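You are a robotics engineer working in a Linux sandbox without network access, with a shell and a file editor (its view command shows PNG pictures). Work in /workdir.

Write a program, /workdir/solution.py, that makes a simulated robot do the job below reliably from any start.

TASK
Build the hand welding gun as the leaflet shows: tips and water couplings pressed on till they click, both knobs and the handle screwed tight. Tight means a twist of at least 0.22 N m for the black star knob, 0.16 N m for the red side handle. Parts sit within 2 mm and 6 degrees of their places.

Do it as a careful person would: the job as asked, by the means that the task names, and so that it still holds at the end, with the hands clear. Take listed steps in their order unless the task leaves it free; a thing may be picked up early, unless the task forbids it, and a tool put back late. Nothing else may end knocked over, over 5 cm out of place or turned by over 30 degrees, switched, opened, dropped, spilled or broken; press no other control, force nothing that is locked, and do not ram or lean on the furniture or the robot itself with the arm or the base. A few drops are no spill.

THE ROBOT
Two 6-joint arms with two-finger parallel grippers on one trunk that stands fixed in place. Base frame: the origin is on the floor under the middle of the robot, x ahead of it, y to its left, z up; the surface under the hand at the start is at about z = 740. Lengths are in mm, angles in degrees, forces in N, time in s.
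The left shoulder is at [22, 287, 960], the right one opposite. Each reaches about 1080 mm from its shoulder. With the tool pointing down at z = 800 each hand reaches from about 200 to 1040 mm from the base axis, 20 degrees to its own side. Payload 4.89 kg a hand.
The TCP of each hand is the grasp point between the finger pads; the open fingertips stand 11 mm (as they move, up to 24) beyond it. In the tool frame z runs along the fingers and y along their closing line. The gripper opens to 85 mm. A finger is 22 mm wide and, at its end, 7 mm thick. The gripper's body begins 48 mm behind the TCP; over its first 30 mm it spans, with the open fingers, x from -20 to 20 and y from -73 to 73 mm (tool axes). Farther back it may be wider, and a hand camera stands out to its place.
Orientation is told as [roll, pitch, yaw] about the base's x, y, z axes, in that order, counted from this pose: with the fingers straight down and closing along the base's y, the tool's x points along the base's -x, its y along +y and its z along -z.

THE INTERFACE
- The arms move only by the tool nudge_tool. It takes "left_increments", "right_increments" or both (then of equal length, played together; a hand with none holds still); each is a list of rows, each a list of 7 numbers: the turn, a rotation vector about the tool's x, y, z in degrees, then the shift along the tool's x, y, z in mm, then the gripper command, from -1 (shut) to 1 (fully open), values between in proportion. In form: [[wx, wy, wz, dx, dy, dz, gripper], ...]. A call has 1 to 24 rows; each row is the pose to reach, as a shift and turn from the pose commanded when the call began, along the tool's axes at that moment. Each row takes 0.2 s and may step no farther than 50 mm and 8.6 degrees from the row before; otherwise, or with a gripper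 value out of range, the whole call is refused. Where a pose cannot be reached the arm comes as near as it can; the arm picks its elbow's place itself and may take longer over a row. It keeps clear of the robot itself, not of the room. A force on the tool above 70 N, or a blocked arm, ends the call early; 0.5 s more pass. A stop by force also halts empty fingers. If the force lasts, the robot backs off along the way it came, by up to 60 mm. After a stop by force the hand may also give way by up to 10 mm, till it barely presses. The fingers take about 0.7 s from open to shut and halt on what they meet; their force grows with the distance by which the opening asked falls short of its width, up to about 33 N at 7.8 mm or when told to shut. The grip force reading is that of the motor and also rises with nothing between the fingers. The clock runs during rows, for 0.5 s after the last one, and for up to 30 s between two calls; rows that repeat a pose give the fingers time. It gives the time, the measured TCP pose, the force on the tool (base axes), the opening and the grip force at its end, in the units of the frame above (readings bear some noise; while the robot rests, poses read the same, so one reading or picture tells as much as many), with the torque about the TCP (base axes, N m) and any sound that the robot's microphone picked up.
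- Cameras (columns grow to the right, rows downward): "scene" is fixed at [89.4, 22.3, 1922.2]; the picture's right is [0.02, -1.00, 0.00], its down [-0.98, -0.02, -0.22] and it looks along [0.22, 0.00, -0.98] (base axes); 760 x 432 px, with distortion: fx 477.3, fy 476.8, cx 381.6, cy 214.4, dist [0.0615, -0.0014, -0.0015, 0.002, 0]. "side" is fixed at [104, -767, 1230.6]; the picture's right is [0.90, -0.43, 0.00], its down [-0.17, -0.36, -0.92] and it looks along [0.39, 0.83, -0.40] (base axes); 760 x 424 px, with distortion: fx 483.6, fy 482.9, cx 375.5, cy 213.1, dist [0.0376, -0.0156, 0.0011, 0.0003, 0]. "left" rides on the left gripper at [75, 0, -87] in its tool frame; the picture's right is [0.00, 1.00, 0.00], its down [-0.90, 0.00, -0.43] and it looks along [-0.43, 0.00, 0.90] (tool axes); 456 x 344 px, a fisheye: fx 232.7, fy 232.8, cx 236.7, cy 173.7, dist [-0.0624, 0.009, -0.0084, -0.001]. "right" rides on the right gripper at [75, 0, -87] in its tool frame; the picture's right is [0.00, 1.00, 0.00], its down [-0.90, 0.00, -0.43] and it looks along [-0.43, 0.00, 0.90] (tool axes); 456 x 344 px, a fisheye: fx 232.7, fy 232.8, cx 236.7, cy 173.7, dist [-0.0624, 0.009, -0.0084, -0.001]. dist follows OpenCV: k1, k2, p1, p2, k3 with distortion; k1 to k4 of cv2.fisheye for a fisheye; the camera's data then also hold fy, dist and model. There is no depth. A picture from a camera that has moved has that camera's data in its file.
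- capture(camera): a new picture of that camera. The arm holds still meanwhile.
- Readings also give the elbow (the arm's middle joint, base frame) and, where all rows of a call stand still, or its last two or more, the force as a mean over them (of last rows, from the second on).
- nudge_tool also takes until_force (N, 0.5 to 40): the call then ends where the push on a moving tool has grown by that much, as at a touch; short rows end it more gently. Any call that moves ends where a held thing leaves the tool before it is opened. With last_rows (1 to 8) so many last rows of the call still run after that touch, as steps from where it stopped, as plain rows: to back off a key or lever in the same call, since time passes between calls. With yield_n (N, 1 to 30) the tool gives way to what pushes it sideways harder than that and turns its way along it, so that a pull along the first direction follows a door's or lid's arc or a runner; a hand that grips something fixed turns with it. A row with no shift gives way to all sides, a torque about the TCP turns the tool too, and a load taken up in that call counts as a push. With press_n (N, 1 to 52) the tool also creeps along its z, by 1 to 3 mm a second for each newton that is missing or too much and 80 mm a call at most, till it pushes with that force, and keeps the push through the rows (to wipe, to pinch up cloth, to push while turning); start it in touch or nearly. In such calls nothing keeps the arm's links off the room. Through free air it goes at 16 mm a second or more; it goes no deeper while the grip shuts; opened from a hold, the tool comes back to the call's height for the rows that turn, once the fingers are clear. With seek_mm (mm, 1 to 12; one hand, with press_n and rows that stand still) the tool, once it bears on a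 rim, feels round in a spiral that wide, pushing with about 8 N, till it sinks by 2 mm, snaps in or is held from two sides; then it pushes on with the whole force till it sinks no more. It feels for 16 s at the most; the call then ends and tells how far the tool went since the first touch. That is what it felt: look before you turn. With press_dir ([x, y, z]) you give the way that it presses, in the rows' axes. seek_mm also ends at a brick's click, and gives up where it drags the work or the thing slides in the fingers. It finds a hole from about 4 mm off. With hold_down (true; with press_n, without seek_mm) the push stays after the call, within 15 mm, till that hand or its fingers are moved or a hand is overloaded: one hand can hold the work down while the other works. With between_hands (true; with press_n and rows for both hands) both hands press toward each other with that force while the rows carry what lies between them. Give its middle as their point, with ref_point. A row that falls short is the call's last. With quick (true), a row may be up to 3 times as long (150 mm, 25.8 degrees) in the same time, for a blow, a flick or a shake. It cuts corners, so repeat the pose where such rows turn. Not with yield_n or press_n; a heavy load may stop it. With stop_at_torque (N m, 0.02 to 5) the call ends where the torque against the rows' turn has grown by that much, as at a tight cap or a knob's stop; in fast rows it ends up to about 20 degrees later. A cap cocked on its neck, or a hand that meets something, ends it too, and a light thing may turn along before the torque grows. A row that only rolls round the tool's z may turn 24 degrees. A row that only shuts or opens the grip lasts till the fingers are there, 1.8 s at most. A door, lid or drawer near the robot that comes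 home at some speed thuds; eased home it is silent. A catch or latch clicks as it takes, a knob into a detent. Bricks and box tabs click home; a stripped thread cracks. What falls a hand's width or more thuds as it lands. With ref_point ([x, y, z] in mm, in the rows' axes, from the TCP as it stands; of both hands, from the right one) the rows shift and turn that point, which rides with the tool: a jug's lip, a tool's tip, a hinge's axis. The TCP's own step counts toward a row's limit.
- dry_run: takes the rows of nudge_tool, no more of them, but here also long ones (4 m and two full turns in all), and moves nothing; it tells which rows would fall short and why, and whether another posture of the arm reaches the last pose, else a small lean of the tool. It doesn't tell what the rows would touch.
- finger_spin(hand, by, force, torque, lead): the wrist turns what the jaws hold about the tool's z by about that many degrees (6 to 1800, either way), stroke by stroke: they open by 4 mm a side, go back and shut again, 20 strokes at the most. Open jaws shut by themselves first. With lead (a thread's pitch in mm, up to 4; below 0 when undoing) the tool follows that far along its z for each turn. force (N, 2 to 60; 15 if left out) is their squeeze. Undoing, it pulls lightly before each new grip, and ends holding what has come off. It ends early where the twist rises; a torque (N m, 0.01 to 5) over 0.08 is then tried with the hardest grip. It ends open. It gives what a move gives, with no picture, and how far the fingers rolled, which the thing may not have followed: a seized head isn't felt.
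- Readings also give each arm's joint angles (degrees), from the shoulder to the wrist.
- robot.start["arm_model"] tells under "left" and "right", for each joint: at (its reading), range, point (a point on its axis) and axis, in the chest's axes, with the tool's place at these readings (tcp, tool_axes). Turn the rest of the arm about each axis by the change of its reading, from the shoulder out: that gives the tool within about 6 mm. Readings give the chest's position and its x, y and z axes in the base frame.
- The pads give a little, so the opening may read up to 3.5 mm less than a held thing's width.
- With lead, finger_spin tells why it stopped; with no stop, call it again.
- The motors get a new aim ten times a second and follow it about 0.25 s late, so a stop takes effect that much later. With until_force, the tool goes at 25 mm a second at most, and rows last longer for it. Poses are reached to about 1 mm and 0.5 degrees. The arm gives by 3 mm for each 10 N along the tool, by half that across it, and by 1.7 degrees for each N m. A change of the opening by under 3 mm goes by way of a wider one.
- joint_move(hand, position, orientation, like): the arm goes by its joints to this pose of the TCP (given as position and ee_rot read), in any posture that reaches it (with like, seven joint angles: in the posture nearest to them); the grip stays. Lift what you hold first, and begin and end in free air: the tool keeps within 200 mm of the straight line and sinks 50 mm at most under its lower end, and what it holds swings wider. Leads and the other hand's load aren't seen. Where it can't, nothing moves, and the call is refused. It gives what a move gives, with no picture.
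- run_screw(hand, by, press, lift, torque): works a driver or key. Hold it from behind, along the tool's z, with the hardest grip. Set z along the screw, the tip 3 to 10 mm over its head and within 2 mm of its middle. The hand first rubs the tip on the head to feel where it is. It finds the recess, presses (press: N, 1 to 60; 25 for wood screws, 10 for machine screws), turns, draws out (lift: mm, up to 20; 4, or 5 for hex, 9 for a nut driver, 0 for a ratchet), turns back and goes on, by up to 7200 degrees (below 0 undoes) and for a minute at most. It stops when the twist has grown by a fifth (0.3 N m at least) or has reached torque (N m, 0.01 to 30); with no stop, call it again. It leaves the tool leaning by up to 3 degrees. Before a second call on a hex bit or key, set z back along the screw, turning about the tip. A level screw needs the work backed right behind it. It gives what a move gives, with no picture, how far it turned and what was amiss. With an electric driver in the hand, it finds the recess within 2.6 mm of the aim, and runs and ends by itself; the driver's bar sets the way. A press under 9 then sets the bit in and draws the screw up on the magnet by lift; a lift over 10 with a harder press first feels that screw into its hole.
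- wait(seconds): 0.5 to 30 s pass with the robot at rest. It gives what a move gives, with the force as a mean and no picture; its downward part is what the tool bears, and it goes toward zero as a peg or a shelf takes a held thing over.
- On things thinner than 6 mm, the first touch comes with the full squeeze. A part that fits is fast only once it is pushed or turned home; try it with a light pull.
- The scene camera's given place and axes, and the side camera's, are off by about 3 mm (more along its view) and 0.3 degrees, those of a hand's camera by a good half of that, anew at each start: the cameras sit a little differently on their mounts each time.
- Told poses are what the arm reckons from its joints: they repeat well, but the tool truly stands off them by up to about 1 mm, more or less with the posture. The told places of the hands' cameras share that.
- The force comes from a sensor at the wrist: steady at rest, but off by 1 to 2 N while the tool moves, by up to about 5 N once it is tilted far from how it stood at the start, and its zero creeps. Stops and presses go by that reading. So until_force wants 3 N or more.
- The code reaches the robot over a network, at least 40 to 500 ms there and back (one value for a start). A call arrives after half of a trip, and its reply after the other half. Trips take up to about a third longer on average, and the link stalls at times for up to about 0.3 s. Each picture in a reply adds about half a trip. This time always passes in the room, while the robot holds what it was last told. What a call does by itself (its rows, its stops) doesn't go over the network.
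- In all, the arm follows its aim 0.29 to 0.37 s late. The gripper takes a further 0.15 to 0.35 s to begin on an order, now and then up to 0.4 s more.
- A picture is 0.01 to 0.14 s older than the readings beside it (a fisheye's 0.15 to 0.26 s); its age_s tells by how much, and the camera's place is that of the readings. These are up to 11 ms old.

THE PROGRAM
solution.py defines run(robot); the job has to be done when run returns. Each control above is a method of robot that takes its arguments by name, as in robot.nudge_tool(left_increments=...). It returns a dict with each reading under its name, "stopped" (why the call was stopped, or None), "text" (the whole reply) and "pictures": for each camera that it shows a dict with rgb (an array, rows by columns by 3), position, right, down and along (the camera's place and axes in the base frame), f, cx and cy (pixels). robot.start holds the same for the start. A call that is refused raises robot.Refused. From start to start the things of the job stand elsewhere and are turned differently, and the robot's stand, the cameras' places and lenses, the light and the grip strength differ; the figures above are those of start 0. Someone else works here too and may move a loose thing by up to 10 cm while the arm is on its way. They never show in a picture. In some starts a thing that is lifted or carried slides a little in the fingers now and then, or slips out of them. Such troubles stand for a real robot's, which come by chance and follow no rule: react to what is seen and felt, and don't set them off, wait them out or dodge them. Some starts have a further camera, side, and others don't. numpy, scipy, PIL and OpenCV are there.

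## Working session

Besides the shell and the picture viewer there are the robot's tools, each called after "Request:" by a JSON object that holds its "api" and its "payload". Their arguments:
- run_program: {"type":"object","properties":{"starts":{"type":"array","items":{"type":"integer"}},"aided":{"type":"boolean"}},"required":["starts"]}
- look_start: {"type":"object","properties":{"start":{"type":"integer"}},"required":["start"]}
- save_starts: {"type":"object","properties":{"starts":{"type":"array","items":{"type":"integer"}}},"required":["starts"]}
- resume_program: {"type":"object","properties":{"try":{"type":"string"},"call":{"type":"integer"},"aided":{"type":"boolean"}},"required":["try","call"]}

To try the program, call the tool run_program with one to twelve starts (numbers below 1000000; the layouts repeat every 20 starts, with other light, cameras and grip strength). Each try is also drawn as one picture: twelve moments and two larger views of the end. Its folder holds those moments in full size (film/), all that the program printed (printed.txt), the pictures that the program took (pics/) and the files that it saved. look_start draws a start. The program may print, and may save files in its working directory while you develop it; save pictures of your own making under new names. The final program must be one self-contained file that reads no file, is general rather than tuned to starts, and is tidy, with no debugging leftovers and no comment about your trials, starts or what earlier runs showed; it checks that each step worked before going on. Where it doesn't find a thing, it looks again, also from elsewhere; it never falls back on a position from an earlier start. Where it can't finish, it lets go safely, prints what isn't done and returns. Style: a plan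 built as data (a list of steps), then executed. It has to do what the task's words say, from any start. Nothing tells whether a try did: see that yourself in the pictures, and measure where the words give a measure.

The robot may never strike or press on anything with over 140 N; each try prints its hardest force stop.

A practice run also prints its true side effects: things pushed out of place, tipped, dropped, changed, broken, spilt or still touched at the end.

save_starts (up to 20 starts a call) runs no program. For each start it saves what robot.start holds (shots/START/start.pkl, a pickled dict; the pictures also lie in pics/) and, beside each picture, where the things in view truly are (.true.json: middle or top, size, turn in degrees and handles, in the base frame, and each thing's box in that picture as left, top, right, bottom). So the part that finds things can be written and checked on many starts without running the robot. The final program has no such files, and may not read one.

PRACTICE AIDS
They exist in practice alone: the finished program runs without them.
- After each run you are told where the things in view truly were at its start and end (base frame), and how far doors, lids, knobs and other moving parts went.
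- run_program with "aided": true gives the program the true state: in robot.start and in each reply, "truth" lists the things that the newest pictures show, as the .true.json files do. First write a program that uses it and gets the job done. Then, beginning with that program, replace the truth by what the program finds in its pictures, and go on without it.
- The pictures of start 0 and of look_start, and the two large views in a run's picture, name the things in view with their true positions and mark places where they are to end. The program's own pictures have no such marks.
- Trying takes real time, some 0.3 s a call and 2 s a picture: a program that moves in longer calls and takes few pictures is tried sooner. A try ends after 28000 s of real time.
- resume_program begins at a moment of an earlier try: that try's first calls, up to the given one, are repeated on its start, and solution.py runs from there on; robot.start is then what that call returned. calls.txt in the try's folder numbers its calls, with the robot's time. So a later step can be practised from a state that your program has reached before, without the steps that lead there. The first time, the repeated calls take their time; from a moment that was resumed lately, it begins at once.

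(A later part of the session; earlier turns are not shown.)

```bash
cd /workdir; cat src/f_arm.py src/g_plan.py
```

```text
# ------------------------------------------------------------------ one arm

POINTING_DOWN = np.diag([-1.0, 1.0, -1.0])
FULLY_OPEN = 85.0
CAMERA = (75, 0, -87)               # in the tool's frame

# swing and twist are the turns of the first and the last joint; wrist holds the middles of the wrist's
# joints, the flange last; strain tells how near the arm is to its limits.
Posture = namedtuple("Posture", "swing twist wrist strain")


class Trouble(Exception):
    """A step did not go as it should."""


def hand_at(position, yaw=0.0, pitch=0.0):
    """A tool pose; with a positive pitch the camera swings down toward the bench."""
    return pose(position, turn((0, 0, yaw)) @ turn((0, pitch, 0)) @ POINTING_DOWN)


def lean_of(tool):
    """How far the fingers are from pointing straight down."""
    return float(np.degrees(np.arccos(np.clip(-tool[2, 2], -1, 1))))


class Arm:
    def __init__(self, robot, side):
        self.robot, self.side = robot, side
        self.mount = np.eye(4)          # correction of the camera's told place
        self.jig = None                 # the jig's pose as this arm reckons it
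        self.asked = FULLY_OPEN         # opening last asked for
        self._take(robot.start)
        self.aim, self.arrivals = self.tool, 6      # the commanded pose; readings it rests on
        self._measure(robot.start)

    def _measure(self, start):
        """Takes the lengths of the links from the robot's model of itself."""
        model = start["arm_model"][self.side]
        chest = pose(start["chest position"], np.array(start["chest axes"], float).T)
        used = [k for k, axis in enumerate(model["axis"]) if np.any(axis)]
        axes = unit(np.array(model["axis"], float)[used] @ chest[:3, :3].T)
        self.base, shoulder, elbow, wrist, knuckle, flange = apply(chest, np.array(model["point"], float)[used])
        hinge, down = axes[1], self.tool[:3, 2]
        link = unit(np.cross(hinge, down))
        self.offset = (knuckle - self.base) @ hinge
        self.handedness = np.sign(np.cross(flange - self.base, hinge)[2])
        self.link, self.hand = (flange - knuckle) @ link, (self.position - flange) @ down
        self.stretch = sum(np.linalg.norm(np.cross(b - a, hinge)) for a, b in ((shoulder, elbow), (elbow, wrist)))
        self.roll = bearing(link @ self.tool[:3, :3]) - model["at"][-1] * axes[-1, 2]

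    def _take(self, reply):
        side = self.side
        rotation = Rotation.from_euler("xyz", reply[side + "_ee_rot"], degrees=True).as_matrix()
        self.tool = pose(reply[side + "_position"], rotation @ POINTING_DOWN)
        self.force = np.array(reply[side + "_ft_force"], float)
        self.torque = np.array(reply[side + "_wrist_torque"], float)
        self.opening = float(reply[side + "_gripper_width"])
        self.stopped, self.text = reply.get("stopped"), reply.get("text", "")
        return reply

    def _order(self, control, **arguments):
        try:
            return self._take(control(**arguments))
        except self.robot.Refused as refusal:
            raise Trouble(f"the robot refused: {refusal}") from refusal

    @property
    def position(self):
        return self.tool[:3, 3].copy()

    def solve(self, target):
        """The posture that reaches a tool pose; None if the pose is too far, too near or twisted too much."""
        down = target[:3, 2]
        flange = target[:3, 3] - self.hand * down
        out = flange - self.base
        radius = np.hypot(out[0], out[1])
        if radius < 255:
            return None
        swing = np.radians(bearing(out)) + self.handedness * np.arccos(self.offset / radius)
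        hinge = np.array([np.cos(swing), np.sin(swing), 0])
        link = unit(np.array([hinge[1] * down[2], -hinge[0] * down[2], hinge[0] * down[1] - hinge[1] * down[0]]))
        knuckle = flange - self.link * link
        wrist = knuckle - self.offset * hinge
        twist = wrap(bearing(link @ target[:3, :3]) - self.roll)
        if np.linalg.norm(wrist - self.base) > 0.985 * self.stretch or abs(twist) > 166:
            return None
        to_other = np.linalg.norm(flange[:2] - self.base[:2] * (1, -1))
        strain = (twist / 170) ** 4 + np.clip((285 - radius) / 6, 0, 5) + np.clip((300 - to_other) / 10, 0, 8)
        return Posture(np.degrees(swing), twist, np.array([wrist, knuckle, flange]), strain)

    def way_to(self, target, start=None, stride=35.0, twist=7.5):
        """Poses that lead to target: straight, but round the arm's own base and within the wrist's range."""
        start = self.aim if start is None else start
        spin = yaw_of(target @ inverse(start))
        first, last = self.solve(start), self.solve(target)
        if first and last:
            spin += 360 * round((wrap(last.swing - first.swing) + last.twist - first.twist - spin) / 360)
        lean = turn_of(turn((0, 0, -spin)) @ target[:3, :3] @ start[:3, :3].T)
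        line = np.linspace(start[:3, 3], target[:3, 3], 200)
        out = (line - self.base) * (1, 1, 0)
        radii = np.linalg.norm(out, axis=1, keepdims=True)
        line += unit(out) * np.maximum(min(340, radii[0, 0], radii[-1, 0]) - radii, 0)
        lengths = np.r_[0, np.cumsum(np.linalg.norm(np.diff(line, axis=0), axis=1) + 1e-9)]
        count = int(max(lengths[-1] / stride, (abs(spin) + np.linalg.norm(lean)) / twist)) + 1
        return [pose([np.interp(t * lengths[-1], lengths, line[:, k]) for k in range(3)],
                     turn((0, 0, t * spin)) @ turn(t * lean) @ start[:3, :3]) for t in np.arange(1, count + 1) / count]

    def _rows(self, poses):
        rows, last = [], np.zeros(3)
        for relative in (inverse(self.aim) @ p for p in poses):
            short = turn_of(relative)
            last = min(short, short - 360 * unit(short), key=lambda vector: np.linalg.norm(vector - last))
            rows.append([*map(float, last), *map(float, relative[:3, 3]), 2 * self.asked / FULLY_OPEN - 1])
        return {self.side + "_increments": rows}

    def would_reach(self, poses):
        """Asks the robot whether the arm can pass through these poses."""
        path = [self.aim]
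        for target in poses:
            path += self.way_to(target, path[-1], stride=400, twist=90)
        try:
            return "would fall short" not in self.robot.dry_run(**self._rows(path[1:]))["text"]
        except self.robot.Refused:
            return True

    def _arrived(self, goal):
        """Keeps track of the commanded pose, which is lost whenever a move ends somewhere else."""
        miss = None if goal is None else np.r_[self.position - goal[:3, 3], turn_of(self.tool @ inverse(goal))]
        if miss is None or np.abs(miss).max() > 1.5:
            self.aim, self.arrivals = self.tool, 0
        else:
            self.arrivals = min(self.arrivals + 1, 6)
            miss /= self.arrivals
            self.aim = pose(goal[:3, 3] + miss[:3], turn(miss[3:]) @ goal[:3, :3])

    def play(self, poses, opening=None, **options):
        """Runs through a list of tool poses; only a move that feels its way may be stopped."""
        if opening is not None:
            self.asked = float(np.clip(opening, 0, FULLY_OPEN))
        for first in range(0, len(poses), 24):
            stretch = poses[first:first + 24]
            moves = any(not np.allclose(p, self.aim) for p in stretch)
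            self._order(self.robot.nudge_tool, **self._rows(stretch), **options)
            if self.stopped or "press_n" in options:
                self._arrived(None)
            elif moves:
                self._arrived(stretch[-1])
            if self.stopped and (not options or "left the tool" in self.stopped):
                raise Trouble(self.stopped)
            if self.stopped:
                break

    def move(self, target, opening=None, stride=35.0, **options):
        self.play(self.way_to(target, stride=stride) + [target], opening, **options)

    def grip(self, opening):
        self.play([self.aim], opening)

    def feel(self, target, force=4.5):
        """Moves toward target until something is touched; tells how far short of it the hand is."""
        direction = unit(target[:3, 3] - self.position)
        self.move(target, stride=4.5, until_force=force)
        return float((target[:3, 3] - self.position) @ direction)

    def press(self, direction, force, rows=4, **options):
        self.play([self.aim] * rows, press_n=force, press_dir=list(map(float, direction @ self.aim[:3, :3])), **options)

    def spin(self, **options):
        """Turns what the fingers hold, stroke by stroke; tells how far they rolled."""
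        reply = self._order(self.robot.finger_spin, hand=self.side, **options)
        self._arrived(None)
        self.asked = self.opening if options["by"] > 0 else 0.0
        return abs(float(reply["fingers rolled"]))

    def heard(self, *sounds):
        return any(sound in line for line in self.text.splitlines() if line.startswith("heard") for sound in sounds)

    def look(self):
        picture = self.robot.capture(camera=self.side)["pictures"][self.side]
        return View(picture, self.side, self.tool, self.opening, self.mount)


# ------------------------------------------------------------------ choosing how to hold a part

Hold = namedtuple("Hold", "cost frame width")               # frame: the tool in the part's frame
Berth = namedtuple("Berth", "cost part tool opening")       # a hand on a part that rests or sits somewhere
Way = namedtuple("Way", "cost arm hold take put")

ROOM = ((0.0, 8, 6), (0.7, 6, 4), (2.0, 4, 2), (5.0, 3, 1))     # cost, gap of each open finger, margin round the hand
CLEARANCE = 1.4                                                 # below the hand
STRAIGHT_DOWN = np.zeros(3)                                     # a run-up of nothing
STEEPEST = 68                                                   # lean of the fingers
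BALL = 75 * unit(np.array([(x, y, z) for x, y, z in itertools.product((-1, 0, 1), (-1, 0, 1), (-1, 0)) if x or y or z]))


@functools.cache
def gripper_corners(opening):
    return np.array([corner for box in gripper_boxes(opening) for corner in itertools.product(box[:2], box[2:4], box[4:])])


@functools.cache
def hand_skin(opening):
    """Points on the outside of the hand, in the tool's frame."""
    points = []
    for box in gripper_boxes(opening):
        spacing = 4 if box[5] > -20 else 8
        sides = [np.linspace(low, high, int((high - low) / spacing) + 2) for low, high in zip(box[::2], box[1::2])]
        grid = np.stack(np.meshgrid(*sides, indexing="ij"), -1)
        outside = np.ones(grid.shape[:3], bool)
        outside[1:-1, 1:-1, 1:-1] = False
        points.append(grid[outside])
    return np.vstack(points)


@functools.cache
def closing_skin(width, opening):
    """The same for all the room that the fingers sweep between two openings."""
    fingers = hand_skin(width)
    return np.vstack([hand_skin(opening), fingers[fingers[:, 2] > -15]])


@functools.cache
def holds_of(kind, dragging=False):
    holds, attitudes = [], [like for rest in kind.rests for like in kind.alike(rest)[:6]]
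    for rank, grip in enumerate(kind.ends if dragging else kind.grips):
        for pitch, flip, offset, depth in itertools.product(
                range(-180, 180, 15), (0, 180)[:1 + (kind.period == 360)], (0, 3, -3, 6, -6, 8, -8), grip.depths):
            frame = (step((*grip.point, *grip.turned)) @ hand_at((0, 0, 0), flip, pitch)
                     @ pose((offset, 0, depth - reach_of_fingers(grip.width))))
            if any(lean_of(like @ frame) < STEEPEST for like in attitudes):
                skin = apply(frame, closing_skin(grip.width + 5, min(grip.width + 16, FULLY_OPEN)))
                if kind.shape.distance(skin[np.linalg.norm(skin - kind.middle, axis=1) < kind.radius + 45]).min() > 0.5:
                    holds.append(Hold(0.5 * min(rank, 2) + (depth < grip.depths[0]) + offset ** 2 / 24, frame, grip.width))
    return holds


def lean_cost(tool):
    lean = lean_of(tool)
    return 1.5 * (lean / 15) ** 1.3 if lean < STEEPEST else np.inf


class Planner:
    """Finds ways for the arms to take a part and put it somewhere, among some obstacles."""

    def __init__(self, obstacles, arm_costs, barred, tried):
        self.ground, self.arm_costs = Ground(obstacles), arm_costs
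        self.barred, self.tried = barred, tried

    def options(self, arm, hold, frames, twist):
        """The poses of a part at which an arm could hold it so, the handiest first."""
        options = []
        for part in frames:
            tool = part @ hold.frame
            posture = lean_of(tool) < STEEPEST and arm.solve(tool)
            if posture and not any(other is arm and np.linalg.norm(posture.wrist[-1] - flange) < 15
                                   for other, flange in self.barred):
                cost = lean_cost(tool) + abs(posture.twist - twist) / 400 + posture.strain
                options.append((cost + 2 * sum(is_near(tool, other, 10, 25) for other in self.tried), part, tool, posture))
        return sorted(options, key=lambda option: option[0])

    def berth(self, arm, hold, frames, twist, run_up=None, drop=0.0):
        """The cheapest of several like poses of a part, or None; it may be let go up to drop above its pose."""
        best = None
        for cost, part, tool, posture in self.options(arm, hold, frames, twist):
            if cost >= (best.cost if best else np.inf):
                break
            lowest = apply(tool, gripper_corners(hold.width))[:, 2].min()
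            if lowest + drop < TABLE + CLEARANCE or self.ground.headroom((posture.wrist[:, None] + BALL).reshape(-1, 3), 15) < 0:
                continue
            line_of_sight = apply(tool, np.linspace(CAMERA, (0, 0, 15), 25))
            cost += 2 * (run_up is None and self.ground.headroom(line_of_sight, 1) < 0)
            for extra, gap, margin in ROOM:
                opening = min(hold.width + 2 * gap, FULLY_OPEN)
                points = apply(tool, closing_skin(hold.width, opening))
                if run_up is not None and run_up.any():
                    points = np.vstack([points, apply(tool, hand_skin(hold.width)) + run_up])
                short = max(CLEARANCE - self.ground.headroom(points, margin), 0)
                if short <= drop:
                    if best is None or cost + extra + short < best.cost:
                        best = Berth(cost + extra + short, part, tool, opening)
                    break
        return best

    def way(self, thing, goals=None, run_up=STRAIGHT_DOWN, drop=0.0, holds=None, limit=np.inf):
        """The cheapest way to bring a thing to one of some poses (or just to take it), or None."""
        starts, best = thing.kind.alike(thing.frame), None

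        def least(hold):
            ends = (starts, goals) if goals else (starts,)
            return hold.cost + sum(min(lean_cost(frame @ hold.frame) for frame in frames[:6]) for frames in ends)

        holds = holds_of(thing.kind) if holds is None else holds
        for bound, hold in sorted(((least(hold), hold) for hold in holds), key=lambda pair: pair[0]):
            for arm, arm_cost in self.arm_costs.items():
                if bound + arm_cost >= limit:
                    continue
                present = arm.solve(arm.aim)
                take = self.berth(arm, hold, starts, present.twist if present else 0)
                put = take and goals and self.berth(arm, hold, goals, arm.solve(take.tool).twist, run_up, drop)
                if take and (put or not goals):
                    cost = arm_cost + hold.cost + take.cost + (put.cost if goals else 0)
                    if cost < limit:
                        best, limit = Way(cost, arm, hold, take, put), cost
        return best


def is_near(first, second, distance, angle):
    return (np.linalg.norm(first[:3, 3] - second[:3, 3]) < distance
            and np.linalg.norm(turn_of(inverse(first) @ second)) < angle)
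```

```bash
cd /workdir; cat src/h_scene.py src/y_steps.py src/z_main.py
```

```text
# ------------------------------------------------------------------ knowing the bench

SURVEY_HEIGHT = TABLE + 300
SURVEY_LINES = {"left": (750, 500, 250), "right": (0, -250, -500)}
# Where a camera is calibrated from: the hand's yaw and pitch, and its offset from a landmark's middle.
CALIBRATION = ((0, 0, 0, 10), (80, 10, 0, -25), (120, -10, 0, 55), (-40, 20, 25, 10), (-80, 0, 0, 75), (-120, 10, 0, -45))


class Scene:
    """The two arms, and what is known of the things on the bench."""

    def __init__(self, robot):
        self.arms = [Arm(robot, side) for side in ("left", "right")]
        self.active = None          # the arm that is out over the bench
        self.jig, self.fixed, self.loose, self.mounted = None, [], [], []
        self.load = None            # the thing in the active hand, with its pose in the tool's frame
        self.bench = {}

    def things(self, without=None):
        built = [Thing(kind, self.jig.frame @ seat) for kind, seat in self.mounted]
        return [thing for thing in [self.jig, *self.fixed, *built, *self.loose] if thing not in (None, without)]

    def use(self, arm):
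        """Makes room for an arm by parking the other."""
        if arm is not self.active:
            self.park()
            self.active = arm
        if arm.jig is not None:
            self.jig.frame = arm.jig

    def park(self):
        if self.active:
            self.travel(self.active, hand_at((80, np.sign(self.active.base[1]) * 770, SURVEY_HEIGHT)), FULLY_OPEN)
            self.active = None

    def outline(self, arm, opening=None):
        """Points on the hand and its load, in the tool's frame."""
        points = [hand_skin(round(width)) for width in {arm.opening, opening or arm.opening}]
        if self.load:
            points.append(apply(self.load.frame, self.load.kind.skin))
        return np.vstack(points)

    def raised(self, arm, tool, opening=None, room=10.0, margin=6):
        """A tool pose, lifted until the hand and its load have room below them."""
        short = room - Ground(self.things()).headroom(apply(tool, self.outline(arm, opening)), margin)
        return shifted(tool, max(short, 0) * UP)

    def travel(self, arm, target, opening=None):
        """Takes a hand to target: up, over whatever stands in the way, and down."""
        self.use(arm)
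        ground, outline = Ground(self.things()), self.outline(arm, opening)
        level = max(tool[2, 3] + 12 - ground.headroom(apply(tool, outline), 15)
                    for tool in [arm.aim] + arm.way_to(target, stride=15, twist=4))
        if not self.load and not is_near(arm.aim, pose((*target[:2, 3], arm.aim[2, 3]), arm.aim[:3, :3]), 30, 1):
            level = max(level, TABLE + 120)
        crossing = [shifted(tool, max(level - tool[2, 3], 0) * UP) for tool in [arm.aim] + arm.way_to(target)]
        arm.play(arm.way_to(crossing[0], stride=25) + crossing[1:] + arm.way_to(target, crossing[-1], 25) + [target],
                 opening)
        if not is_near(arm.tool, target, 4, 3):
            raise Trouble("the hand did not get to its place")

    def views_from(self, arm, tools):
        views = []
        for tool in tools:
            if arm.solve(tool):
                with contextlib.suppress(Trouble):
                    self.travel(arm, tool, FULLY_OPEN)
                views.append(arm.look())
        return views

    def sweep(self, arm, distances):
        """Pictures of an arm's half of the bench from high up."""
        lines = enumerate(SURVEY_LINES[arm.side])
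        return self.views_from(arm, [hand_at((x, y, SURVEY_HEIGHT)) for k, y in lines for x in distances[::(-1) ** k]])

    def calibrate(self, arm, landmark):
        """Finds how a hand's camera truly sits, from views of one thing; gives that thing's pose, or None."""
        tools = [hand_at((*landmark.middle[:2] + (x, y), TABLE + 150) + turn((0, 0, yaw)) @ (15 + 3 * pitch, 0, 0), yaw, pitch)
                 for yaw, pitch, x, y in CALIBRATION]
        tools = [tool for tool in tools if arm.solve(tool)]
        if len(tools) < 4:
            return None
        views = self.views_from(arm, tools)
        numbers, support = adjust(
            landmark.kind.shape, views, lambda view, n: inverse(view.told @ step(n[:6])) @ landmark.frame @ step(n[6:]),
            (2, 2, 2, 0.2, 0.2, 0.2, 5, 5, 1, 0, 0, 3), 12)
        log("calibrated", arm.side, landmark.kind.name, numbers, support)
        if support < 0.5:
            return None
        arm.mount = step(numbers[:6])
        return landmark.frame @ step(numbers[6:])

    def workspace(self):
        """Two corners of the stretch of bench that the parts lie on."""
        corners = apply(self.jig.frame, [(-700, -295, 0), (640, 295, 0)])[:, :2]
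        return corners.min(0), corners.max(0)

    def survey(self, parts):
        """Finds the jig, calibrates the cameras on it, and finds the parts and whatever stands about."""
        self.active = self.arms[1]
        views = []
        for distances in ((330, 500, 670), (415, 585, 755)):
            views += [view for arm in self.arms for view in self.sweep(arm, distances)]
            self.bench = {arm.side: bench_colour([view for view in views if view.side == arm.side]) for arm in self.arms}
            self.jig = next(iter(find(views, self.bench, (200, -600), (1000, 800), [JIG], [])), None)
            if self.jig:
                break
        else:
            raise Trouble("the jig is nowhere to be seen")
        far = self.jig.frame[0, 3] + 170
        views += [view for arm in self.arms[::-1] for view in self.sweep(arm, (min(far, 830),) if far > 720 else ())]
        self.take_stock(views, [LEAFLET, RACK])
        for arm in self.arms[::-1]:
            arm.jig = self.calibrate(arm, self.jig)
            if arm.jig is None:
                any(self.calibrate(arm, thing) is not None for thing in self.fixed if thing.kind is RACK)
        if all(arm.jig is None for arm in self.arms):
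            raise Trouble("the jig cannot be measured")
        self.use(self.active)
        for view in views:
            view.remount(next(arm.mount for arm in self.arms if arm.side == view.side))
        self.take_stock(views, [LEAFLET, RACK, TRAY, *parts])
        for thing in self.fixed[1:] + self.loose:
            log("found", thing.kind.name, thing.middle, yaw_of(thing.frame), thing.frame[2, 2], thing.merit)

    def take_stock(self, views, kinds):
        backdrop = Thing(BACKDROP, self.jig.frame)
        found = find(views, self.bench, *self.workspace(), kinds, [self.jig, backdrop])
        self.fixed = [backdrop] + [thing for thing in found if not thing.kind.grips]
        self.loose = [thing for thing in found if thing.kind.grips]

    def views_around(self, point):
        """Pictures of one spot from three sides, by whichever arm reaches it best."""
        tools = [hand_at((*point[:2], TABLE + 170), yaw) for yaw in (-110, 0, 110)]
        arm = max(self.arms, key=lambda arm: sum(bool(arm.solve(tool)) for tool in tools) + (arm is self.active) / 2)
        self.use(arm)
        return self.views_from(arm, [self.raised(arm, tool, FULLY_OPEN, 15, 15) for tool in tools])

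    def search(self, kind, near=None):
        """Looks for a part near a point, and then all over the bench."""
        low, high = self.workspace()
        found = []
        if near is not None:
            found = find(self.views_around(near), self.bench, np.maximum(near[:2] - 230, low),
                         np.minimum(near[:2] + 230, high), [kind], self.things(), least=0.1)
        if not found:
            distances = np.linspace(low[0] + 100, min(high[0] - 130, 830), 4)
            views = [view for arm in self.arms for view in self.sweep(arm, distances)]
            found = find(views, self.bench, low, high, [kind], self.things())
        if not found:
            raise Trouble(f"the {kind.name} is nowhere to be seen")
        log("refound", kind.name, found[0].middle, found[0].frame[:3, 2], found[0].merit)
        self.loose += found
        return found[0]

    def check_on(self, thing, view):
        """Brings a loose thing's pose, and its neighbours', up to date from a close view; tells if it is there."""
        others, middle = self.things(thing), thing.middle[:2]
        seen = find([view], self.bench, middle - 130, middle + 130, [thing.kind], others, [thing])
        log("close look", thing.kind.name, [(t.middle - thing.middle, t.frame[:3, 2], yaw_of(t.frame), t.merit) for t in seen])
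        if not seen or (seen[0].merit < 0.12 and np.linalg.norm(seen[0].middle - thing.middle) > 8):
            return False
        thing.frame = seen[0].frame
        for other in self.loose:
            if other is not thing and np.linalg.norm(other.middle[:2] - middle) < other.kind.radius + 60:
                frame, support = refit(other, [view], self.things(other), 2)
                if support > 0.5:
                    other.frame = frame
        return True


# ------------------------------------------------------------------ the plan

# seat: the part's pose in the gun's frame; means: how it is made fast; twist: for screws, in N m.
Step = namedtuple("Step", "name kind seat means twist", defaults=("lay", 0.0))
SIDEWAYS = step((0, 0, 0, 0, 90, 0))

PLAN = [
    Step("bush on the pivot", BUSH, flat(*PIVOT, DECK)),
    Step("long arm on the bush", LONG_ARM, flat(*PIVOT, 41.3)),
    Step("short arm on its two studs", SHORT_ARM, flat(*STUD_THREADED, 41)),
    Step("air cylinder between post and long arm", CYLINDER, flat(-83, -65, 45.5, 90)),
    Step("clevis pin through the rear lug", PIN, flat(*POST, 45)),
    Step("clevis pin through the rod's eye", PIN, flat(*ARM_EYE, 45)),
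    Step("shunt on its two studs", SHUNT, flat(41, -28.5, 57.3)),
    Step("collar on the long arm's stud", COLLAR, flat(*STUD_ARM, 71.5)),
    Step("collar on the bus bar's stud", COLLAR, flat(*STUD_BUS, 71.5)),
    Step("spacer on the pivot", SPACER, flat(*PIVOT, 57.3)),
    Step("spacer on the plain stud", SPACER, flat(*STUD_PLAIN, 57.3)),
    Step("spacer on the threaded stud", SPACER, flat(*STUD_THREADED, 57.3)),
    Step("side plate on the spacers", PLATE, flat(0, -55, 83.5)),
    Step("knob on the pivot", KNOB, flat(*PIVOT, 88), "screw", 0.22),
    Step("knob on the threaded stud", KNOB, flat(*STUD_THREADED, 88), "screw", 0.22),
    Step("tip on the long arm", TIP, flat(STUB_X, -SHOULDER, 49.4, -90) @ SIDEWAYS, "click"),
    Step("tip on the short arm", TIP, flat(STUB_X, STUD_THREADED[1] + SHOULDER, 49.4, 90) @ SIDEWAYS, "click"),
    Step("side handle", HANDLE, flat(*STUD_HANDLE, 82), "screw", 0.16),
    Step("red coupling", RED_COUPLING, flat(*SOCKET_RED, 81.5), "click"),
    Step("blue coupling", BLUE_COUPLING, flat(*SOCKET_BLUE, 81.5), "click"),
]


def run(robot):
    fitter, done = Fitter(robot, PLAN), 0
    try:
        fitter.survey([task.kind for task in PLAN])
        for task in PLAN:
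            log("==", task.name)
            fitter.carry_out(task)
            done += 1
    except Trouble as trouble:
        print(f"Stopped: {trouble}. Not done: " + "; ".join(task.name for task in PLAN[done:]))
        with contextlib.suppress(Trouble):
            fitter.empty_hand()
    else:
        print("The gun is built.")
    with contextlib.suppress(Trouble):
        fitter.park()
```

```bash
cd /workdir; cat src/i_work.py
```

```text
# ------------------------------------------------------------------ taking parts and moving them about

DETOUR = 9.0        # what it is worth, in the planner's costs, to avoid setting a part down on the way
DROP = 5.0          # how far above the bench a part may be let go


class Handler(Scene):
    def __init__(self, robot, plan):
        super().__init__(robot)
        self.plan = plan
        self.barred = []            # arms, each with a place that its flange cannot get to
        self.tried = []             # tool poses at which taking a part has failed
        self.width = 0.0            # opening of the fingers on the load
        self.lost = None            # the kind of a part that has to be looked for, and where

    def planner(self, obstacles, arms=None):
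        costs = {arm: float(arm is not self.active) for arm in (self.arms if arms is None else arms)}
        return Planner(obstacles, costs, self.barred, self.tried)

    def checked(self, choose):
        """The best way that choose gives and the robot confirms as within its reach."""
        for _ in range(20):
            way = choose()
            if way is None:
                break
            self.use(way.arm)
            blocked = [berth.tool for berth in (way.take, way.put)
                       if not way.arm.would_reach([shifted(berth.tool, 70 * UP), berth.tool])]
            if not blocked:
                return way
            log("out of reach", way.arm.side, [tool[:3, 3] for tool in blocked], [lean_of(tool) for tool in blocked])
            self.barred += [(way.arm, way.arm.solve(tool).wrist[-1]) for tool in blocked]
        raise Trouble("no way to take hold")

    def lose(self, kind, near, how):
        self.lost = (kind, near)
        raise Trouble(f"the {kind.name} {how}")

    def look_over(self, thing, choose):
        """Brings a hand over a part and finds it exactly; choose(arms) plans the way to take it."""
        for _ in range(4):
            way = self.checked(lambda: choose(self.arms))
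            arm, expected = way.arm, thing.middle
            log("way", thing.kind.name, arm.side, way.cost, way.hold.cost, way.take.cost, way.put.cost, lean_of(way.take.tool), way.take.opening)
            self.tried.append(way.take.tool)
            lookout = self.raised(arm, way.take.tool @ pose((0, 0, -50)), FULLY_OPEN, 15, 15)
            self.travel(arm, shifted(lookout, max(0, -100 * lookout[2, 0]) * UP), FULLY_OPEN)
            if not self.check_on(thing, arm.look()):
                self.loose.remove(thing)
                self.lose(thing.kind, thing.middle, "is not where it was")
            self.tried.pop()
            if np.linalg.norm(thing.middle - expected) < 8 and choose([arm]):
                break
        return self.checked(lambda: choose([arm]))

    def grasp(self, thing, choose):
        way = self.look_over(thing, choose)
        arm = way.arm
        self.tried.append(way.take.tool)
        self.travel(arm, self.raised(arm, way.take.tool, way.take.opening), way.take.opening)
        if arm.feel(way.take.tool, 4) > 2:
            raise Trouble(f"the fingers met something beside the {thing.kind.name}")
        frame, support = refit(thing, [arm.look()], self.things(thing), 2)
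        log("between", frame[:3, 3] - thing.frame[:3, 3], support)
        if 0 < support < 0.16 or (support > 0.4 and not is_near(frame, thing.frame, 4, 12)):
            raise Trouble(f"the {thing.kind.name} is not between the fingers")
        arm.grip(0)
        self.loose.remove(thing)
        if abs(arm.opening - way.hold.width) > 3.5:
            arm.grip(way.take.opening)
            self.lose(thing.kind, thing.middle, "was missed by the fingers")
        self.tried.pop()
        held, planned = inverse(arm.tool) @ way.take.part, inverse(way.hold.frame)
        self.load = Thing(thing.kind, pose((held[0, 3], planned[1, 3], held[2, 3]), planned[:3, :3]))
        self.width = arm.opening
        return way

    def take(self, thing, choose):
        way = self.grasp(thing, choose)
        log("held", self.load.kind.name, self.load.frame[:3].ravel().round(4).tolist())
        way.arm.move(shifted(way.arm.aim, 25 * UP), stride=8)
        self.gauge(way.arm, way.arm.look())
        return way

    def has_slipped(self, arm):
        return abs(arm.opening - self.width) > 4

    def gauge(self, arm, view):
        """Measures how the load sits in the fingers; it may have slid down."""
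        if self.has_slipped(arm):
            raise Trouble(f"the {self.load.kind.name} has left the fingers")
        kind, guess = self.load.kind, arm.tool @ self.load.frame
        about = flat(*apply(arm.tool, (0, 0, reach_of_fingers(self.width) - 6)), bearing(arm.tool[:3, 1]) - 90)
        firm, support = fit(kind.shape, guess, [view], (1, 1, 0, 0, 0, 0.7), 3, about)
        slid, better = max((fit(kind.shape, shifted(guess, -down * UP), [view], (0.5, 1, 3, 0, 5 * (kind.radius > 30), 1), 7, about)
                            for down in (0, 6)), key=lambda result: result[1])
        log("gauge", six(about, guess, firm), round(support, 2), six(about, guess, slid), round(better, 2))
        self.load.frame = inverse(arm.tool) @ (slid if better > max(support + 0.15, 0.5) else firm if support > 0.4 else guess)

    def let_go(self, arm, opening):
        """Opens the fingers, lifts the hand clear and looks back."""
        self.load = None
        arm.grip(opening)
        arm.move(shifted(arm.aim, 55 * UP), stride=14)
        return arm.look()

    def leave(self, arm, thing, berth):
        """Lets go of a part that rests on the bench."""
        view = self.let_go(arm, berth.opening)
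        thing.frame = berth.part
        self.loose.append(thing)
        self.check_on(thing, view)

    def set_down(self, arm, thing, berth):
        self.travel(arm, self.raised(arm, berth.part @ inverse(self.load.frame)))
        self.gauge(arm, arm.look())
        tool = berth.part @ inverse(self.load.frame)
        arm.move(self.raised(arm, tool, room=6, margin=1), stride=10)
        arm.feel(shifted(tool, -6 * UP), 3.5)
        self.leave(arm, thing, berth)

    def free_spots(self, thing):
        """Places on the bench with room all round, now and when the gun is built; the handiest first."""
        gun = [Thing(task.kind, self.jig.frame @ task.seat) for task in self.plan]
        ground, radius = Ground(self.things(thing) + gun), thing.kind.radius
        disc = np.array([(*p, 0.0) for share in (0.2, 0.4, 0.6, 0.8, 1) for p in arc(0, 0, share, count=round(30 * share))])
        grid = [(x, y, 0) for x in range(-520, 521, 40) for y in range(-220, 121, 34) if y > max(radius, 80) - 265]
        spots = [np.array([*spot[:2], TABLE]) for spot in apply(self.jig.frame, grid)]
        spots = [spot for spot in spots if ground.headroom(spot + disc * (radius + 22), 15) >= 0]
        return sorted(spots, key=lambda spot: np.linalg.norm(spot - thing.middle) + sum(
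            2 * max(0, abs(np.linalg.norm((spot - arm.base)[:2]) - 590) - 210) for arm in self.arms))

    def restage(self, thing, goals):
        """Takes a part and sets it down in one of some poses."""
        way = self.take(thing, lambda arms: self.planner(self.things(thing), arms).way(thing, goals, drop=DROP))
        self.set_down(way.arm, thing, way.put)

    def tidy_away(self, thing):
        """Moves a part to a free place, turning it as near to upright as one grip allows."""
        planner, spots = self.planner(self.things(thing)), self.free_spots(thing)
        for rest, spot in itertools.product(thing.kind.rests, spots[:4] + spots[4:25:5]):
            goals = thing.kind.poses_at(spot, rest)
            if planner.way(thing, goals, drop=DROP):
                return self.restage(thing, goals)
        raise Trouble(f"there is no place to move the {thing.kind.name} to")

    def drag_clear(self, thing):
        """Slides a long part by one of its ends to where the fingers can get at its middle."""
        planner, options = self.planner(self.things(thing)), []

        def choose(shift, arms):
            return self.planner(self.things(thing), arms).way(
                thing, [shifted(thing.frame, shift)], -shift / 2, holds=holds_of(thing.kind, True))

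        for distance, yaw in itertools.product((30, 55, 80) if thing.kind.ends else (), range(0, 360, 30)):
            shift = turn(yaw * UP) @ (distance, 0, 0)
            swept = apply(thing.frame, thing.kind.skin) + np.linspace(0.2, 1, 8)[:, None, None] * shift
            if planner.ground.headroom(swept.reshape(-1, 3), 3) > -1:
                onward = planner.way(Thing(thing.kind, shifted(thing.frame, shift)), limit=DETOUR)
                way = onward and choose(shift, self.arms)
                if way:
                    options.append((way.cost + onward.cost + distance / 50, shift))
        if not options:
            self.loose.remove(thing)
            self.lose(thing.kind, thing.middle, "cannot be gripped where it lies")
        _, shift = min(options, key=lambda option: option[0])
        log("dragging", shift)
        way = self.grasp(thing, functools.partial(choose, shift))
        way.arm.move(shifted(way.arm.aim, shift), stride=6)
        self.leave(way.arm, thing, way.put)

    def free_up(self, thing):
        """Moves the neighbour that keeps the fingers off a part, or else the part itself."""
        if self.planner(self.things(thing)).way(thing):
            return self.tidy_away(thing)
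        for other in sorted(self.loose, key=lambda other: np.linalg.norm(other.middle - thing.middle))[1:4]:
            if (self.planner([third for third in self.things(thing) if third is not other]).way(thing)
                    and self.planner(self.things(other)).way(other)):
                return self.tidy_away(other)
        return self.drag_clear(thing)

    def empty_hand(self):
        """Gets the hand clear, and sets down what it still holds."""
        arm = self.active
        if arm is None:
            return
        if self.load and self.has_slipped(arm):
            self.lost, self.load = (self.load.kind, arm.position), None
            arm.grip(self.width + 6)
        arm.move(self.raised(arm, arm.aim, room=25, margin=2), stride=12)
        if self.load:
            thing = Thing(self.load.kind, arm.tool @ self.load.frame)
            planner, hold = self.planner(self.things()), Hold(0, inverse(self.load.frame), round(self.width, 1))
            berths = (planner.berth(arm, hold, thing.kind.poses_at(spot, thing.frame), 0, STRAIGHT_DOWN, 3 * DROP)
                      for spot in self.free_spots(thing))
            berth = next(filter(None, berths), None)
            if berth is None:
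                raise Trouble(f"there is no place to put the {thing.kind.name} down")
            self.set_down(arm, thing, berth)


# ------------------------------------------------------------------ mounting parts

RUN_UP = 15.0       # how far before its seat a tip is lined up
PITCH = 1.25        # of the threads


def run_up_to(seat, kind):
    """Where a part's straight way to its seat begins, if it does not simply come down."""
    return RUN_UP * seat[:3, 2] if kind is TIP else STRAIGHT_DOWN


class Fitter(Handler):
    def way_to_seat(self, thing, task, arms=None, limit=np.inf, planner=None):
        seat = self.jig.frame @ task.seat
        planner = planner or self.fitting_planner(thing, arms)
        holds = [hold for hold in holds_of(task.kind)
                 if task.means != "screw" or (lean_of(hold.frame) < 1 and abs(hold.frame[0, 3]) < 1)]
        return planner.way(thing, task.kind.alike(seat), run_up_to(seat, task.kind), holds=holds, limit=limit)

    def fitting_planner(self, thing, arms=None):
        return self.planner(self.things(thing), [arm for arm in arms or self.arms if arm.jig is not None])

    def detour(self, thing, task):
        """The cost and the poses of a place to set a thing down, from which it is easier to mount."""
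        planner, fitter = self.planner(self.things(thing)), self.fitting_planner(thing)
        best = (np.inf, None)
        for count, spot in enumerate(self.free_spots(thing)[:24]):
            if best[0] < DETOUR + count / 2:
                break
            poses = thing.kind.poses_at(spot, thing.kind.rests[0])
            onward = [self.way_to_seat(Thing(thing.kind, frame), task, limit=DETOUR, planner=fitter)
                      for frame in poses[::2 if thing.kind.period_at(poses[0]) == 360 else 24]]
            if any(onward):
                least = min(way.cost for way in onward if way)
                good = [way.take.part for way in onward if way and way.cost < least + 1.5]
                goals = good if len(onward) > 1 else poses
                way = planner.way(thing, goals, drop=DROP, limit=best[0] - least - DETOUR)
                if way:
                    best = (DETOUR + way.cost + least, goals)
        return best

    def make_handy(self, thing, task):
        """Moves or turns a part on the bench until it can be taken straight to its seat."""
        for _ in range(4):
            way = self.way_to_seat(thing, task)
            if way and way.cost < DETOUR + 2:
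                return
            cost, goals = self.detour(thing, task)
            log("detour", cost, way and way.cost)
            if way and way.cost <= cost:
                return
            if goals:
                self.restage(thing, goals)
            else:
                self.free_up(thing)

    def uncover(self, task, taken):
        """Moves away the parts that the next one would shut in."""
        part = Thing(task.kind, self.jig.frame @ task.seat)
        for thing in list(self.loose):
            if thing is not taken and np.linalg.norm(thing.middle - part.middle) < task.kind.radius + thing.kind.radius + 50:
                now, later = (self.planner(self.things(thing) + extra).way(thing) for extra in ([], [part]))
                if now and (later is None or later.cost > now.cost + 4):
                    log("uncovering", thing.kind.name)
                    self.tidy_away(thing)

    def line_up(self, arm, seat):
        """Brings the load just above its seat; gives the tool's pose for the seat, as measured from there."""
        run_up = run_up_to(seat, self.load.kind)
        self.travel(arm, self.raised(arm, shifted(seat, run_up) @ inverse(self.load.frame), room=7, margin=4))
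        view = arm.look()
        self.gauge(arm, view)
        blockers = [(kind.shape, self.jig.frame @ place) for kind, place in self.mounted]
        blockers.append((self.load.kind.shape, arm.tool @ self.load.frame))
        jig, support = fit(JIG.shape, arm.jig, [view], (1, 1, 0, 0, 0, 0), 3, pose(seat[:3, 3]), blockers)
        log("jig", jig[:3, 3] - arm.jig[:3, 3], support)
        if support > 0.5:
            seat = jig @ inverse(arm.jig) @ seat
        tool = seat @ inverse(self.load.frame)
        arm.move(self.raised(arm, shifted(tool, run_up), room=6, margin=4), stride=10)
        return tool

    def lay(self, arm, seat, task):
        """Lowers the load over its studs or into its hole, feeling round for them if it catches."""
        for _ in range(3):
            tool = self.line_up(arm, seat)
            arm.feel(shifted(tool, -2.5 * UP))
            log("landed", arm.position - tool[:3, 3])
            for _ in range(2):
                if arm.position[2] - tool[2, 3] > 2:
                    arm.press(-UP, 8, seek_mm=4)
                    log("sought", arm.position - tool[:3, 3])
            if arm.position[2] - tool[2, 3] < 2:
                return
        raise Trouble(f"the {task.kind.name} does not go down to its seat")

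    def screw(self, arm, seat, task):
        """Sets the load on its thread and turns it until it is tight."""
        tool = self.line_up(arm, seat)
        arm.feel(shifted(tool, -2.5 * UP))
        log("landed", arm.position - tool[:3, 3])
        if arm.position[2] - tool[2, 3] > 9:
            arm.press(-UP, 6, seek_mm=3)
            log("sought", arm.position - tool[:3, 3])
        if arm.position[2] - tool[2, 3] > 9:
            raise Trouble(f"the {task.kind.name} does not find its thread")
        rolled = 0.0
        for _ in range(5):
            rolled += arm.spin(by=1800, force=20, torque=1.6 * task.twist, lead=PITCH)
            log("spun", rolled, arm.position - tool[:3, 3])
            if arm.stopped and "torque asked for" in arm.stopped:
                if rolled > 500:
                    return
                break
        for _ in range(4):
            arm.spin(by=-1800, force=20, lead=-PITCH)
            if not self.has_slipped(arm):
                break
        arm.grip(0)
        raise Trouble(f"the {task.kind.name} does not run down its thread")

    def click(self, arm, seat, task):
        """Pushes the load on until it is heard to snap in."""
        inward, tool = -seat[:3, 2], self.line_up(arm, seat)
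        before = shifted(tool, -RUN_UP * inward)
        if task.kind is TIP and arm.feel(before, 4) > 2:
            raise Trouble("the tip met something on its way down")
        arm.feel(shifted(tool, 2 * inward))
        log("landed", arm.position - tool[:3, 3])
        if (tool[:3, 3] - arm.position) @ inward > 8:
            arm.press(inward, 8, seek_mm=3)
            log("sought", arm.position - tool[:3, 3])
        for force in (12, 17, 23, 30, 38):
            if arm.heard("snap", "click") or (tool[:3, 3] - arm.position) @ inward > 9:
                break
            arm.press(inward, force, rows=2)
            log("pressed", force, arm.position - tool[:3, 3], arm.heard("snap", "click"))
        if not arm.heard("snap", "click"):
            arm.move(shifted(arm.aim, (before[:3, 3] - arm.position) @ inward * inward), stride=5)
            raise Trouble(f"the {task.kind.name} does not snap in")

    def is_seated(self, part, views):
        turns = range(0, part.kind.period, 20) if part.kind is KNOB else (0,)
        fits = [refit(Thing(part.kind, part.frame @ flat(0, 0, 0, yaw)), views, self.things(), 2) for yaw in turns]
        frame, support = max(fits, key=lambda result: result[1])
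        log("placed", frame[:3, 3] - part.frame[:3, 3], yaw_of(frame @ inverse(part.frame)), support)
        return support > 0.22 and np.linalg.norm(frame[:3, 3] - part.frame[:3, 3]) < 4

    def mount(self, task):
        """One try at a step of the plan."""
        spares = [thing for thing in self.loose if thing.kind is task.kind] or [self.search(task.kind)]
        thing = min(spares, key=lambda spare: getattr(self.way_to_seat(spare, task), "cost", np.inf))
        self.uncover(task, thing)
        self.make_handy(thing, task)
        way = self.take(thing, functools.partial(self.way_to_seat, thing, task))
        arm, part = way.arm, Thing(task.kind, way.put.part)
        getattr(self, task.means)(arm, part.frame, task)
        view = self.let_go(arm, max(way.put.opening, arm.opening))
        seat = inverse(self.jig.frame) @ part.frame
        if not self.is_seated(part, [view]) and not self.is_seated(part, self.views_around(part.middle)):
            self.lose(task.kind, part.middle, "is not on its seat")
        self.mounted.append((task.kind, seat))

    def carry_out(self, task):
        """Does a step of the plan; after a mishap it tidies up and tries again."""
        trouble = None
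        for _ in range(10):
            try:
                if trouble:
                    self.empty_hand()
                if self.lost:
                    lost, self.lost = self.lost, None
                    self.search(*lost)
                return self.mount(task)
            except Trouble as latest:
                log("TROUBLE", latest)
                trouble = latest
        raise trouble
```

```bash
cd /workdir; ls runs; grep -h -m3 "rolled" runs/017_start45/log.txt | cut -c1-900; cat dev/t25.py dev/fake.py dev/surv.py dev/lib.py dev/rs.py dev/ed.py
```

```text
002_start0
003_start0
004_start0
005_start0
006_start0
007_start0
008_start20
008_start21
009_start22
009_start23
009_start24
009_start25
009_start26
009_start27
009_start28
009_start31
009_start35
009_start36
009_start38
009_start39
010_start0
011_start22
012_start23
013_start23
014_start23
015_start22
015_start24
015_start26
016_start22
017_start40
017_start41
017_start44
017_start45
017_start46
017_start47
017_start48
017_start49
017_start50
017_start55
018_start44
019_start44
  #359 t=685.0 r p=[594.8  69.2 862.9] r=[0.8, -0.7, -119.5] F=[-0.7  0.1  0.8] T=[-0.02 -0.1  -0.01] w=47.7 g=0.0 fingers rolled: 1110.0 strokes: 7
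  #360 t=752.2 r p=[595.6  69.8 861.3] r=[0.0, -0.8, -119.6] F=[-0.6  0.1  0. ] T=[-0.04 -0.09  0.01] w=47.7 g=0.0 fingers rolled: 900.0 strokes: 6
  #361 t=787.8 r p=[595.6  69.6 860.7] r=[-0.2, 0.6, 35.4] F=[-0.4  0.3  0.3] T=[-0.07 -0.07  0.  ] w=47.7 g=0.1 fingers rolled: 181.0 strokes: 4 stopped: the twist at the wrist rose to the torque asked for
from surv import *
PARTS=[t.kind for t in PLAN]
NAME={'flanged bush':BUSH,'long copper arm':LONG_ARM,'short copper arm':SHORT_ARM,'air cylinder':CYLINDER,'clevis pin':PIN,'copper shunt':SHUNT,'steel collar':COLLAR,'nylon spacer':SPACER,'yellow side plate':PLATE,'black star knob':KNOB,'copper gun tip':TIP}
def inventory(run):
    hi,lo=calibrated(run); G=trueG(start_of(run)); bench=benches(hi)
    known=[Thing(JIG,G),Thing(BACKDROP,G)]; c=apply(G,[(-700,-295,0),(640,295,0)])[:,:2]
    return hi,known,find(hi,bench,c.min(0),c.max(0),[LEAFLET,RACK,TRAY]+PARTS,known)
def one(run):
    s=start_of(run); t0=time.time(); hi,known,found=inventory(run); G=trueG(s); o=[]
    for t in truth(s):
        f=min([f for f in found if f.kind is NAME[t['name']]],key=lambda f:np.linalg.norm(f.middle[:2]-t['centre'][:2]),default=None)
        d=np.linalg.norm(f.middle[:2]-t['centre'][:2]) if f else 999
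        if d>3.5: o.append(f"MISS {t['name']} {d:.0f}")
        elif f.kind in (LONG_ARM,SHORT_ARM,SHUNT) and abs(wrap(yaw_of(f.frame)-t['yaw']))>5: o.append(f"YAW {t['name']}")
    print(run,f'{time.time()-t0:.0f}s',len(found),'leaf',*[f'{(inverse(G)@k.frame)[:2,3].round()} {yaw_of(k.frame):.0f} {k.merit:.2f}' for k in found if k.kind is LEAFLET],o,[f'{f.kind.name[:7]} {f.merit:.2f}' for f in sorted(found,key=lambda f:f.merit)[:3]],[(f.kind.name,round(f.frame[2,2],1)) for f in found if f.frame[2,2]<.9 and f.kind is not TIP],flush=True)
    return s,[(t.kind.name,t.frame) for t in known+found]
if __name__=='__main__':
    import multiprocessing as mp
    with mp.Pool(2) as p: W=dict(p.map(one,sys.argv[1:] or SURV,1))
    if not sys.argv[1:]: pickle.dump(W,open('worlds.pkl','wb'))
from lib import *
class FakeRobot:
    class Refused(Exception): pass
    def __init__(s,k=0): s.start=pickle.load(open(f'/workdir/shots/{k}/start.pkl','rb'))
from lib import *
import re
SURV=['8:20','8:21']+[f'9:{s}' for s in (22,23,24,25,26,27,28,31,35,36,38,39)]+[f'17:{s}' for s in (40,41,44,45,46,47,48,49,50,55)]
def start_of(run): return int(rundir(run).split('start')[1])
def trueG(s):
    m=np.mean([t['centre'] for t in truth(s) if 'tip' in t['name']],0); return flat(m[0]+210.5,m[1]+61,740,-90)
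def survey_views(run):
    txt=open(rundir(run)+'/log.txt').read()
    n=len(re.findall(r'^  view',txt.split('\n==')[0],re.M))
    V=[lv(run,k) for k in range(n)]
    for v in V: v.remount(np.eye(4))
    return [v for v in V if v.tool[2,3]>1000],[v for v in V if v.tool[2,3]<=1000]
def calibrated(run):
    hi,lo=survey_views(run); G=trueG(start_of(run))
    for side in ('left','right'):
        vs=[v for v in lo if v.side==side]
        if len(vs)<3: continue
        n,sup=adjust(JIG.shape,vs,lambda v,n: inverse(v.told@step(n[:6]))@G@step(n[6:]),(2,2,2,.2,.2,.2,5,5,1,0,0,3),8)
        if sup>0.5:
          for v in hi+lo:
            if v.side==side: v.remount(step(n[:6]))
    return hi,lo
def benches(hi): return {side:bench_colour([v for v in hi if v.side==side]) for side in ('left','right')}
import sys,glob,pickle,time
sys.path.insert(0,'/workdir/dev')
for _f in sorted(glob.glob('/workdir/src/[a-y]*.py')): exec(compile(open(_f).read(),_f,'exec'))
from sheet import sheet
from truth import truth
np.set_printoptions(precision=2,suppress=True,linewidth=200)
def rundir(n):
    r,_,s=str(n).partition(':'); return sorted(glob.glob(f'/workdir/runs/{int(r):03d}_start{s or "*"}'))[0]
def lv(run,k):
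    d=pickle.load(open(f'{rundir(run)}/views/{k:03d}.pkl','rb')); v=View.__new__(View); v.__dict__.update(d); v.rgb=v.rgb.astype(np.float32); v.number=k
    v.remount(inverse(v.told)@v.frame); return v
def nviews(run): return len(glob.glob(f'{rundir(run)}/views/*.pkl'))
def old(c,opening=85.):
    tool=pose(c['pose'][0],c['pose'][1]); return View(c,tool,opening,np.eye(4))
def draw(v,items=(),sc=2,crop=None,mask=False):
    im=cv2.resize(v.rgb.astype(np.uint8),None,fx=sc,fy=sc,interpolation=cv2.INTER_CUBIC); allp=[]
    if mask:
        cs,_=cv2.findContours(cv2.resize(v.clear,None,fx=sc,fy=sc,interpolation=cv2.INTER_NEAREST),cv2.RETR_LIST,cv2.CHAIN_APPROX_NONE); cv2.drawContours(im,cs,-1,(255,0,255),1)
    for shape,P,*col in items:
        _,px,_=visible_edges(shape,v,inverse(v.frame)@P,()); allp.append(px)
        for p in px: cv2.circle(im,tuple(np.round((p+.5)*sc*8-4).astype(int)),8,col[0] if col else (0,255,0),-1,cv2.LINE_AA,3)
    if crop is not None and len(allp[0]):
        lo=np.maximum(allp[0].min(0)-crop,0)*sc; hi=(allp[0].max(0)+crop)*sc; im=im[int(lo[1]):int(hi[1]),int(lo[0]):int(hi[0])]
    return im
def show(ims,cols,size=None,labels=None,out='/workdir/t.png'):
    if size: ims=[cv2.resize(i,None,fx=min(size[0]/i.shape[1],size[1]/i.shape[0]),fy=min(size[0]/i.shape[1],size[1]/i.shape[0]),interpolation=cv2.INTER_AREA) for i in ims]
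    sheet(ims,cols,out,labels)
"""rs.py run[:start] : short summary of a log"""
import sys,re,glob
import numpy as np
def nums(s): return [float(x) for x in re.findall(r'-?\d+\.?\d*(?:e-?\d+)?',s)]
for a in sys.argv[1:]:
    r,_,s=a.partition(':')
    for d in sorted(glob.glob(f'/workdir/runs/{int(r):03d}_start{s or "*"}')):
        print('#####',d.split('/')[-1]); out=[]; view=call=None
        for l in open(d+'/log.txt'):
            l=re.sub(r'\[ +','[',re.sub(' +',' ',l.strip())).replace('np.float64','').replace('array','')
            if l.startswith('view'): view=l[5:]
            elif l.startswith('#'):
                call=l.split()[0]
                m=re.search(r'heard: ([\w, ]*?)(?: stopped|$)',l)
                if m and m.group(1)!='snap': out.append(f'{call} HEARD {m.group(1)}')
                if 'stopped' in l and not re.search('changed by as much|sank and bears|twist at the wrist|snapped',l): out.append(call+' '+l[l.index('stopped'):][:110])
                m=re.search(r'fingers rolled: (\S+)',l)
                if m: out.append('roll'+m.group(1).split('.')[0]+('T' if 'twist at the wrist' in l else ''))
            elif l.startswith('=='):
                if len(out)>1 or (out and not out[0].startswith('[')): print(' '.join(out))
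                out=[f'[{l[3:14]} {call} v{view}]']
            elif l.startswith('calibrated'): out.append('cal '+l.split()[1][0]+l.split()[2]+l.split()[-1])
            elif l.startswith('found'):
                n=nums(l)
                if n[-1]<0.13 or (n[-2]<0.9 and 'tip' not in l): out.append(l[:60]+';')
            elif l.startswith('way'):
                n=nums(l); side=' right ' in l
                if side or n[0]>3.2: out.append(f"way{'R' if side else 'L'}{n[0]:.0f}/lean{n[4]:.0f}")
            elif l.startswith('close look'):
                n=nums(l)
                if not n or np.hypot(n[0],n[1])>2.5 or n[-1]<0.13: out.append(f'look v{view} '+(f'{n[0]:.0f},{n[1]:.0f} z{n[5]:.1f} m{n[-1]:.2f}' if n else 'NONE'))
            elif l.startswith('gauge'):
                n=nums(l)
                if n[6]<0.45 or n[13]>n[6]+0.1 or np.hypot(n[0],n[1])>1.5: out.append(f'G v{view} {n[0]:.1f},{n[1]:.1f}@{n[6]}|z{n[9]:.1f},p{n[11]:.1f}@{n[13]}')
            elif l.startswith('between'):
                n=nums(l)
                if n[-1]<0.5 or np.hypot(n[0],n[1])>1.5: out.append(f'B v{view} {n[0]:.1f},{n[1]:.1f}@{n[-1]}')
            elif l.startswith('pressed'):
                n=nums(l); out.append(f'P{n[0]:.0f}'+(f'!{n[1]:.0f},{n[2]:.0f},{n[3]:.0f}' if 'True' in l else ''))
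            elif l.startswith('jig'):
                n=nums(l)
                if n[-1]<0.55 or np.hypot(n[0],n[1])>1.2: out.append(l)
            elif l.startswith(('landed','sought')):
                n=nums(l)
                if abs(n[2])>1.2 or l.startswith('sought') or np.hypot(n[0],n[1])>2: out.append(f'{l[0].upper()}{n[0]:.1f},{n[1]:.1f},{n[2]:.1f}')
            elif l.startswith('placed'):
                n=nums(l)
                if np.hypot(n[0],n[1])>1.5 or n[-1]<0.45: out.append(f'placed v{view} {n[0]:.1f},{n[1]:.1f}@{n[-1]}')
            elif l.startswith(('held','spun','[')): pass
            elif l.startswith('out of reach'):
                if not out or out[-1]!='OOR': out.append('OOR')
            else: out.append(l[:130]+';')
        print(' '.join(out))
def sub(f,a,b):
    f='/workdir/src/'+f; s=open(f).read(); assert s.count(a)==1,(f,a,s.count(a)); open(f,'w').write(s.replace(a,b))
def between(f,a,b,new):
    """replace from the start of a up to (not including) b"""
    f='/workdir/src/'+f; s=open(f).read(); assert s.count(a)==1,(f,a,s.count(a)); i=s.index(a); j=s.index(b,i+1) if b else len(s); open(f,'w').write(s[:i]+new+s[j:])
```

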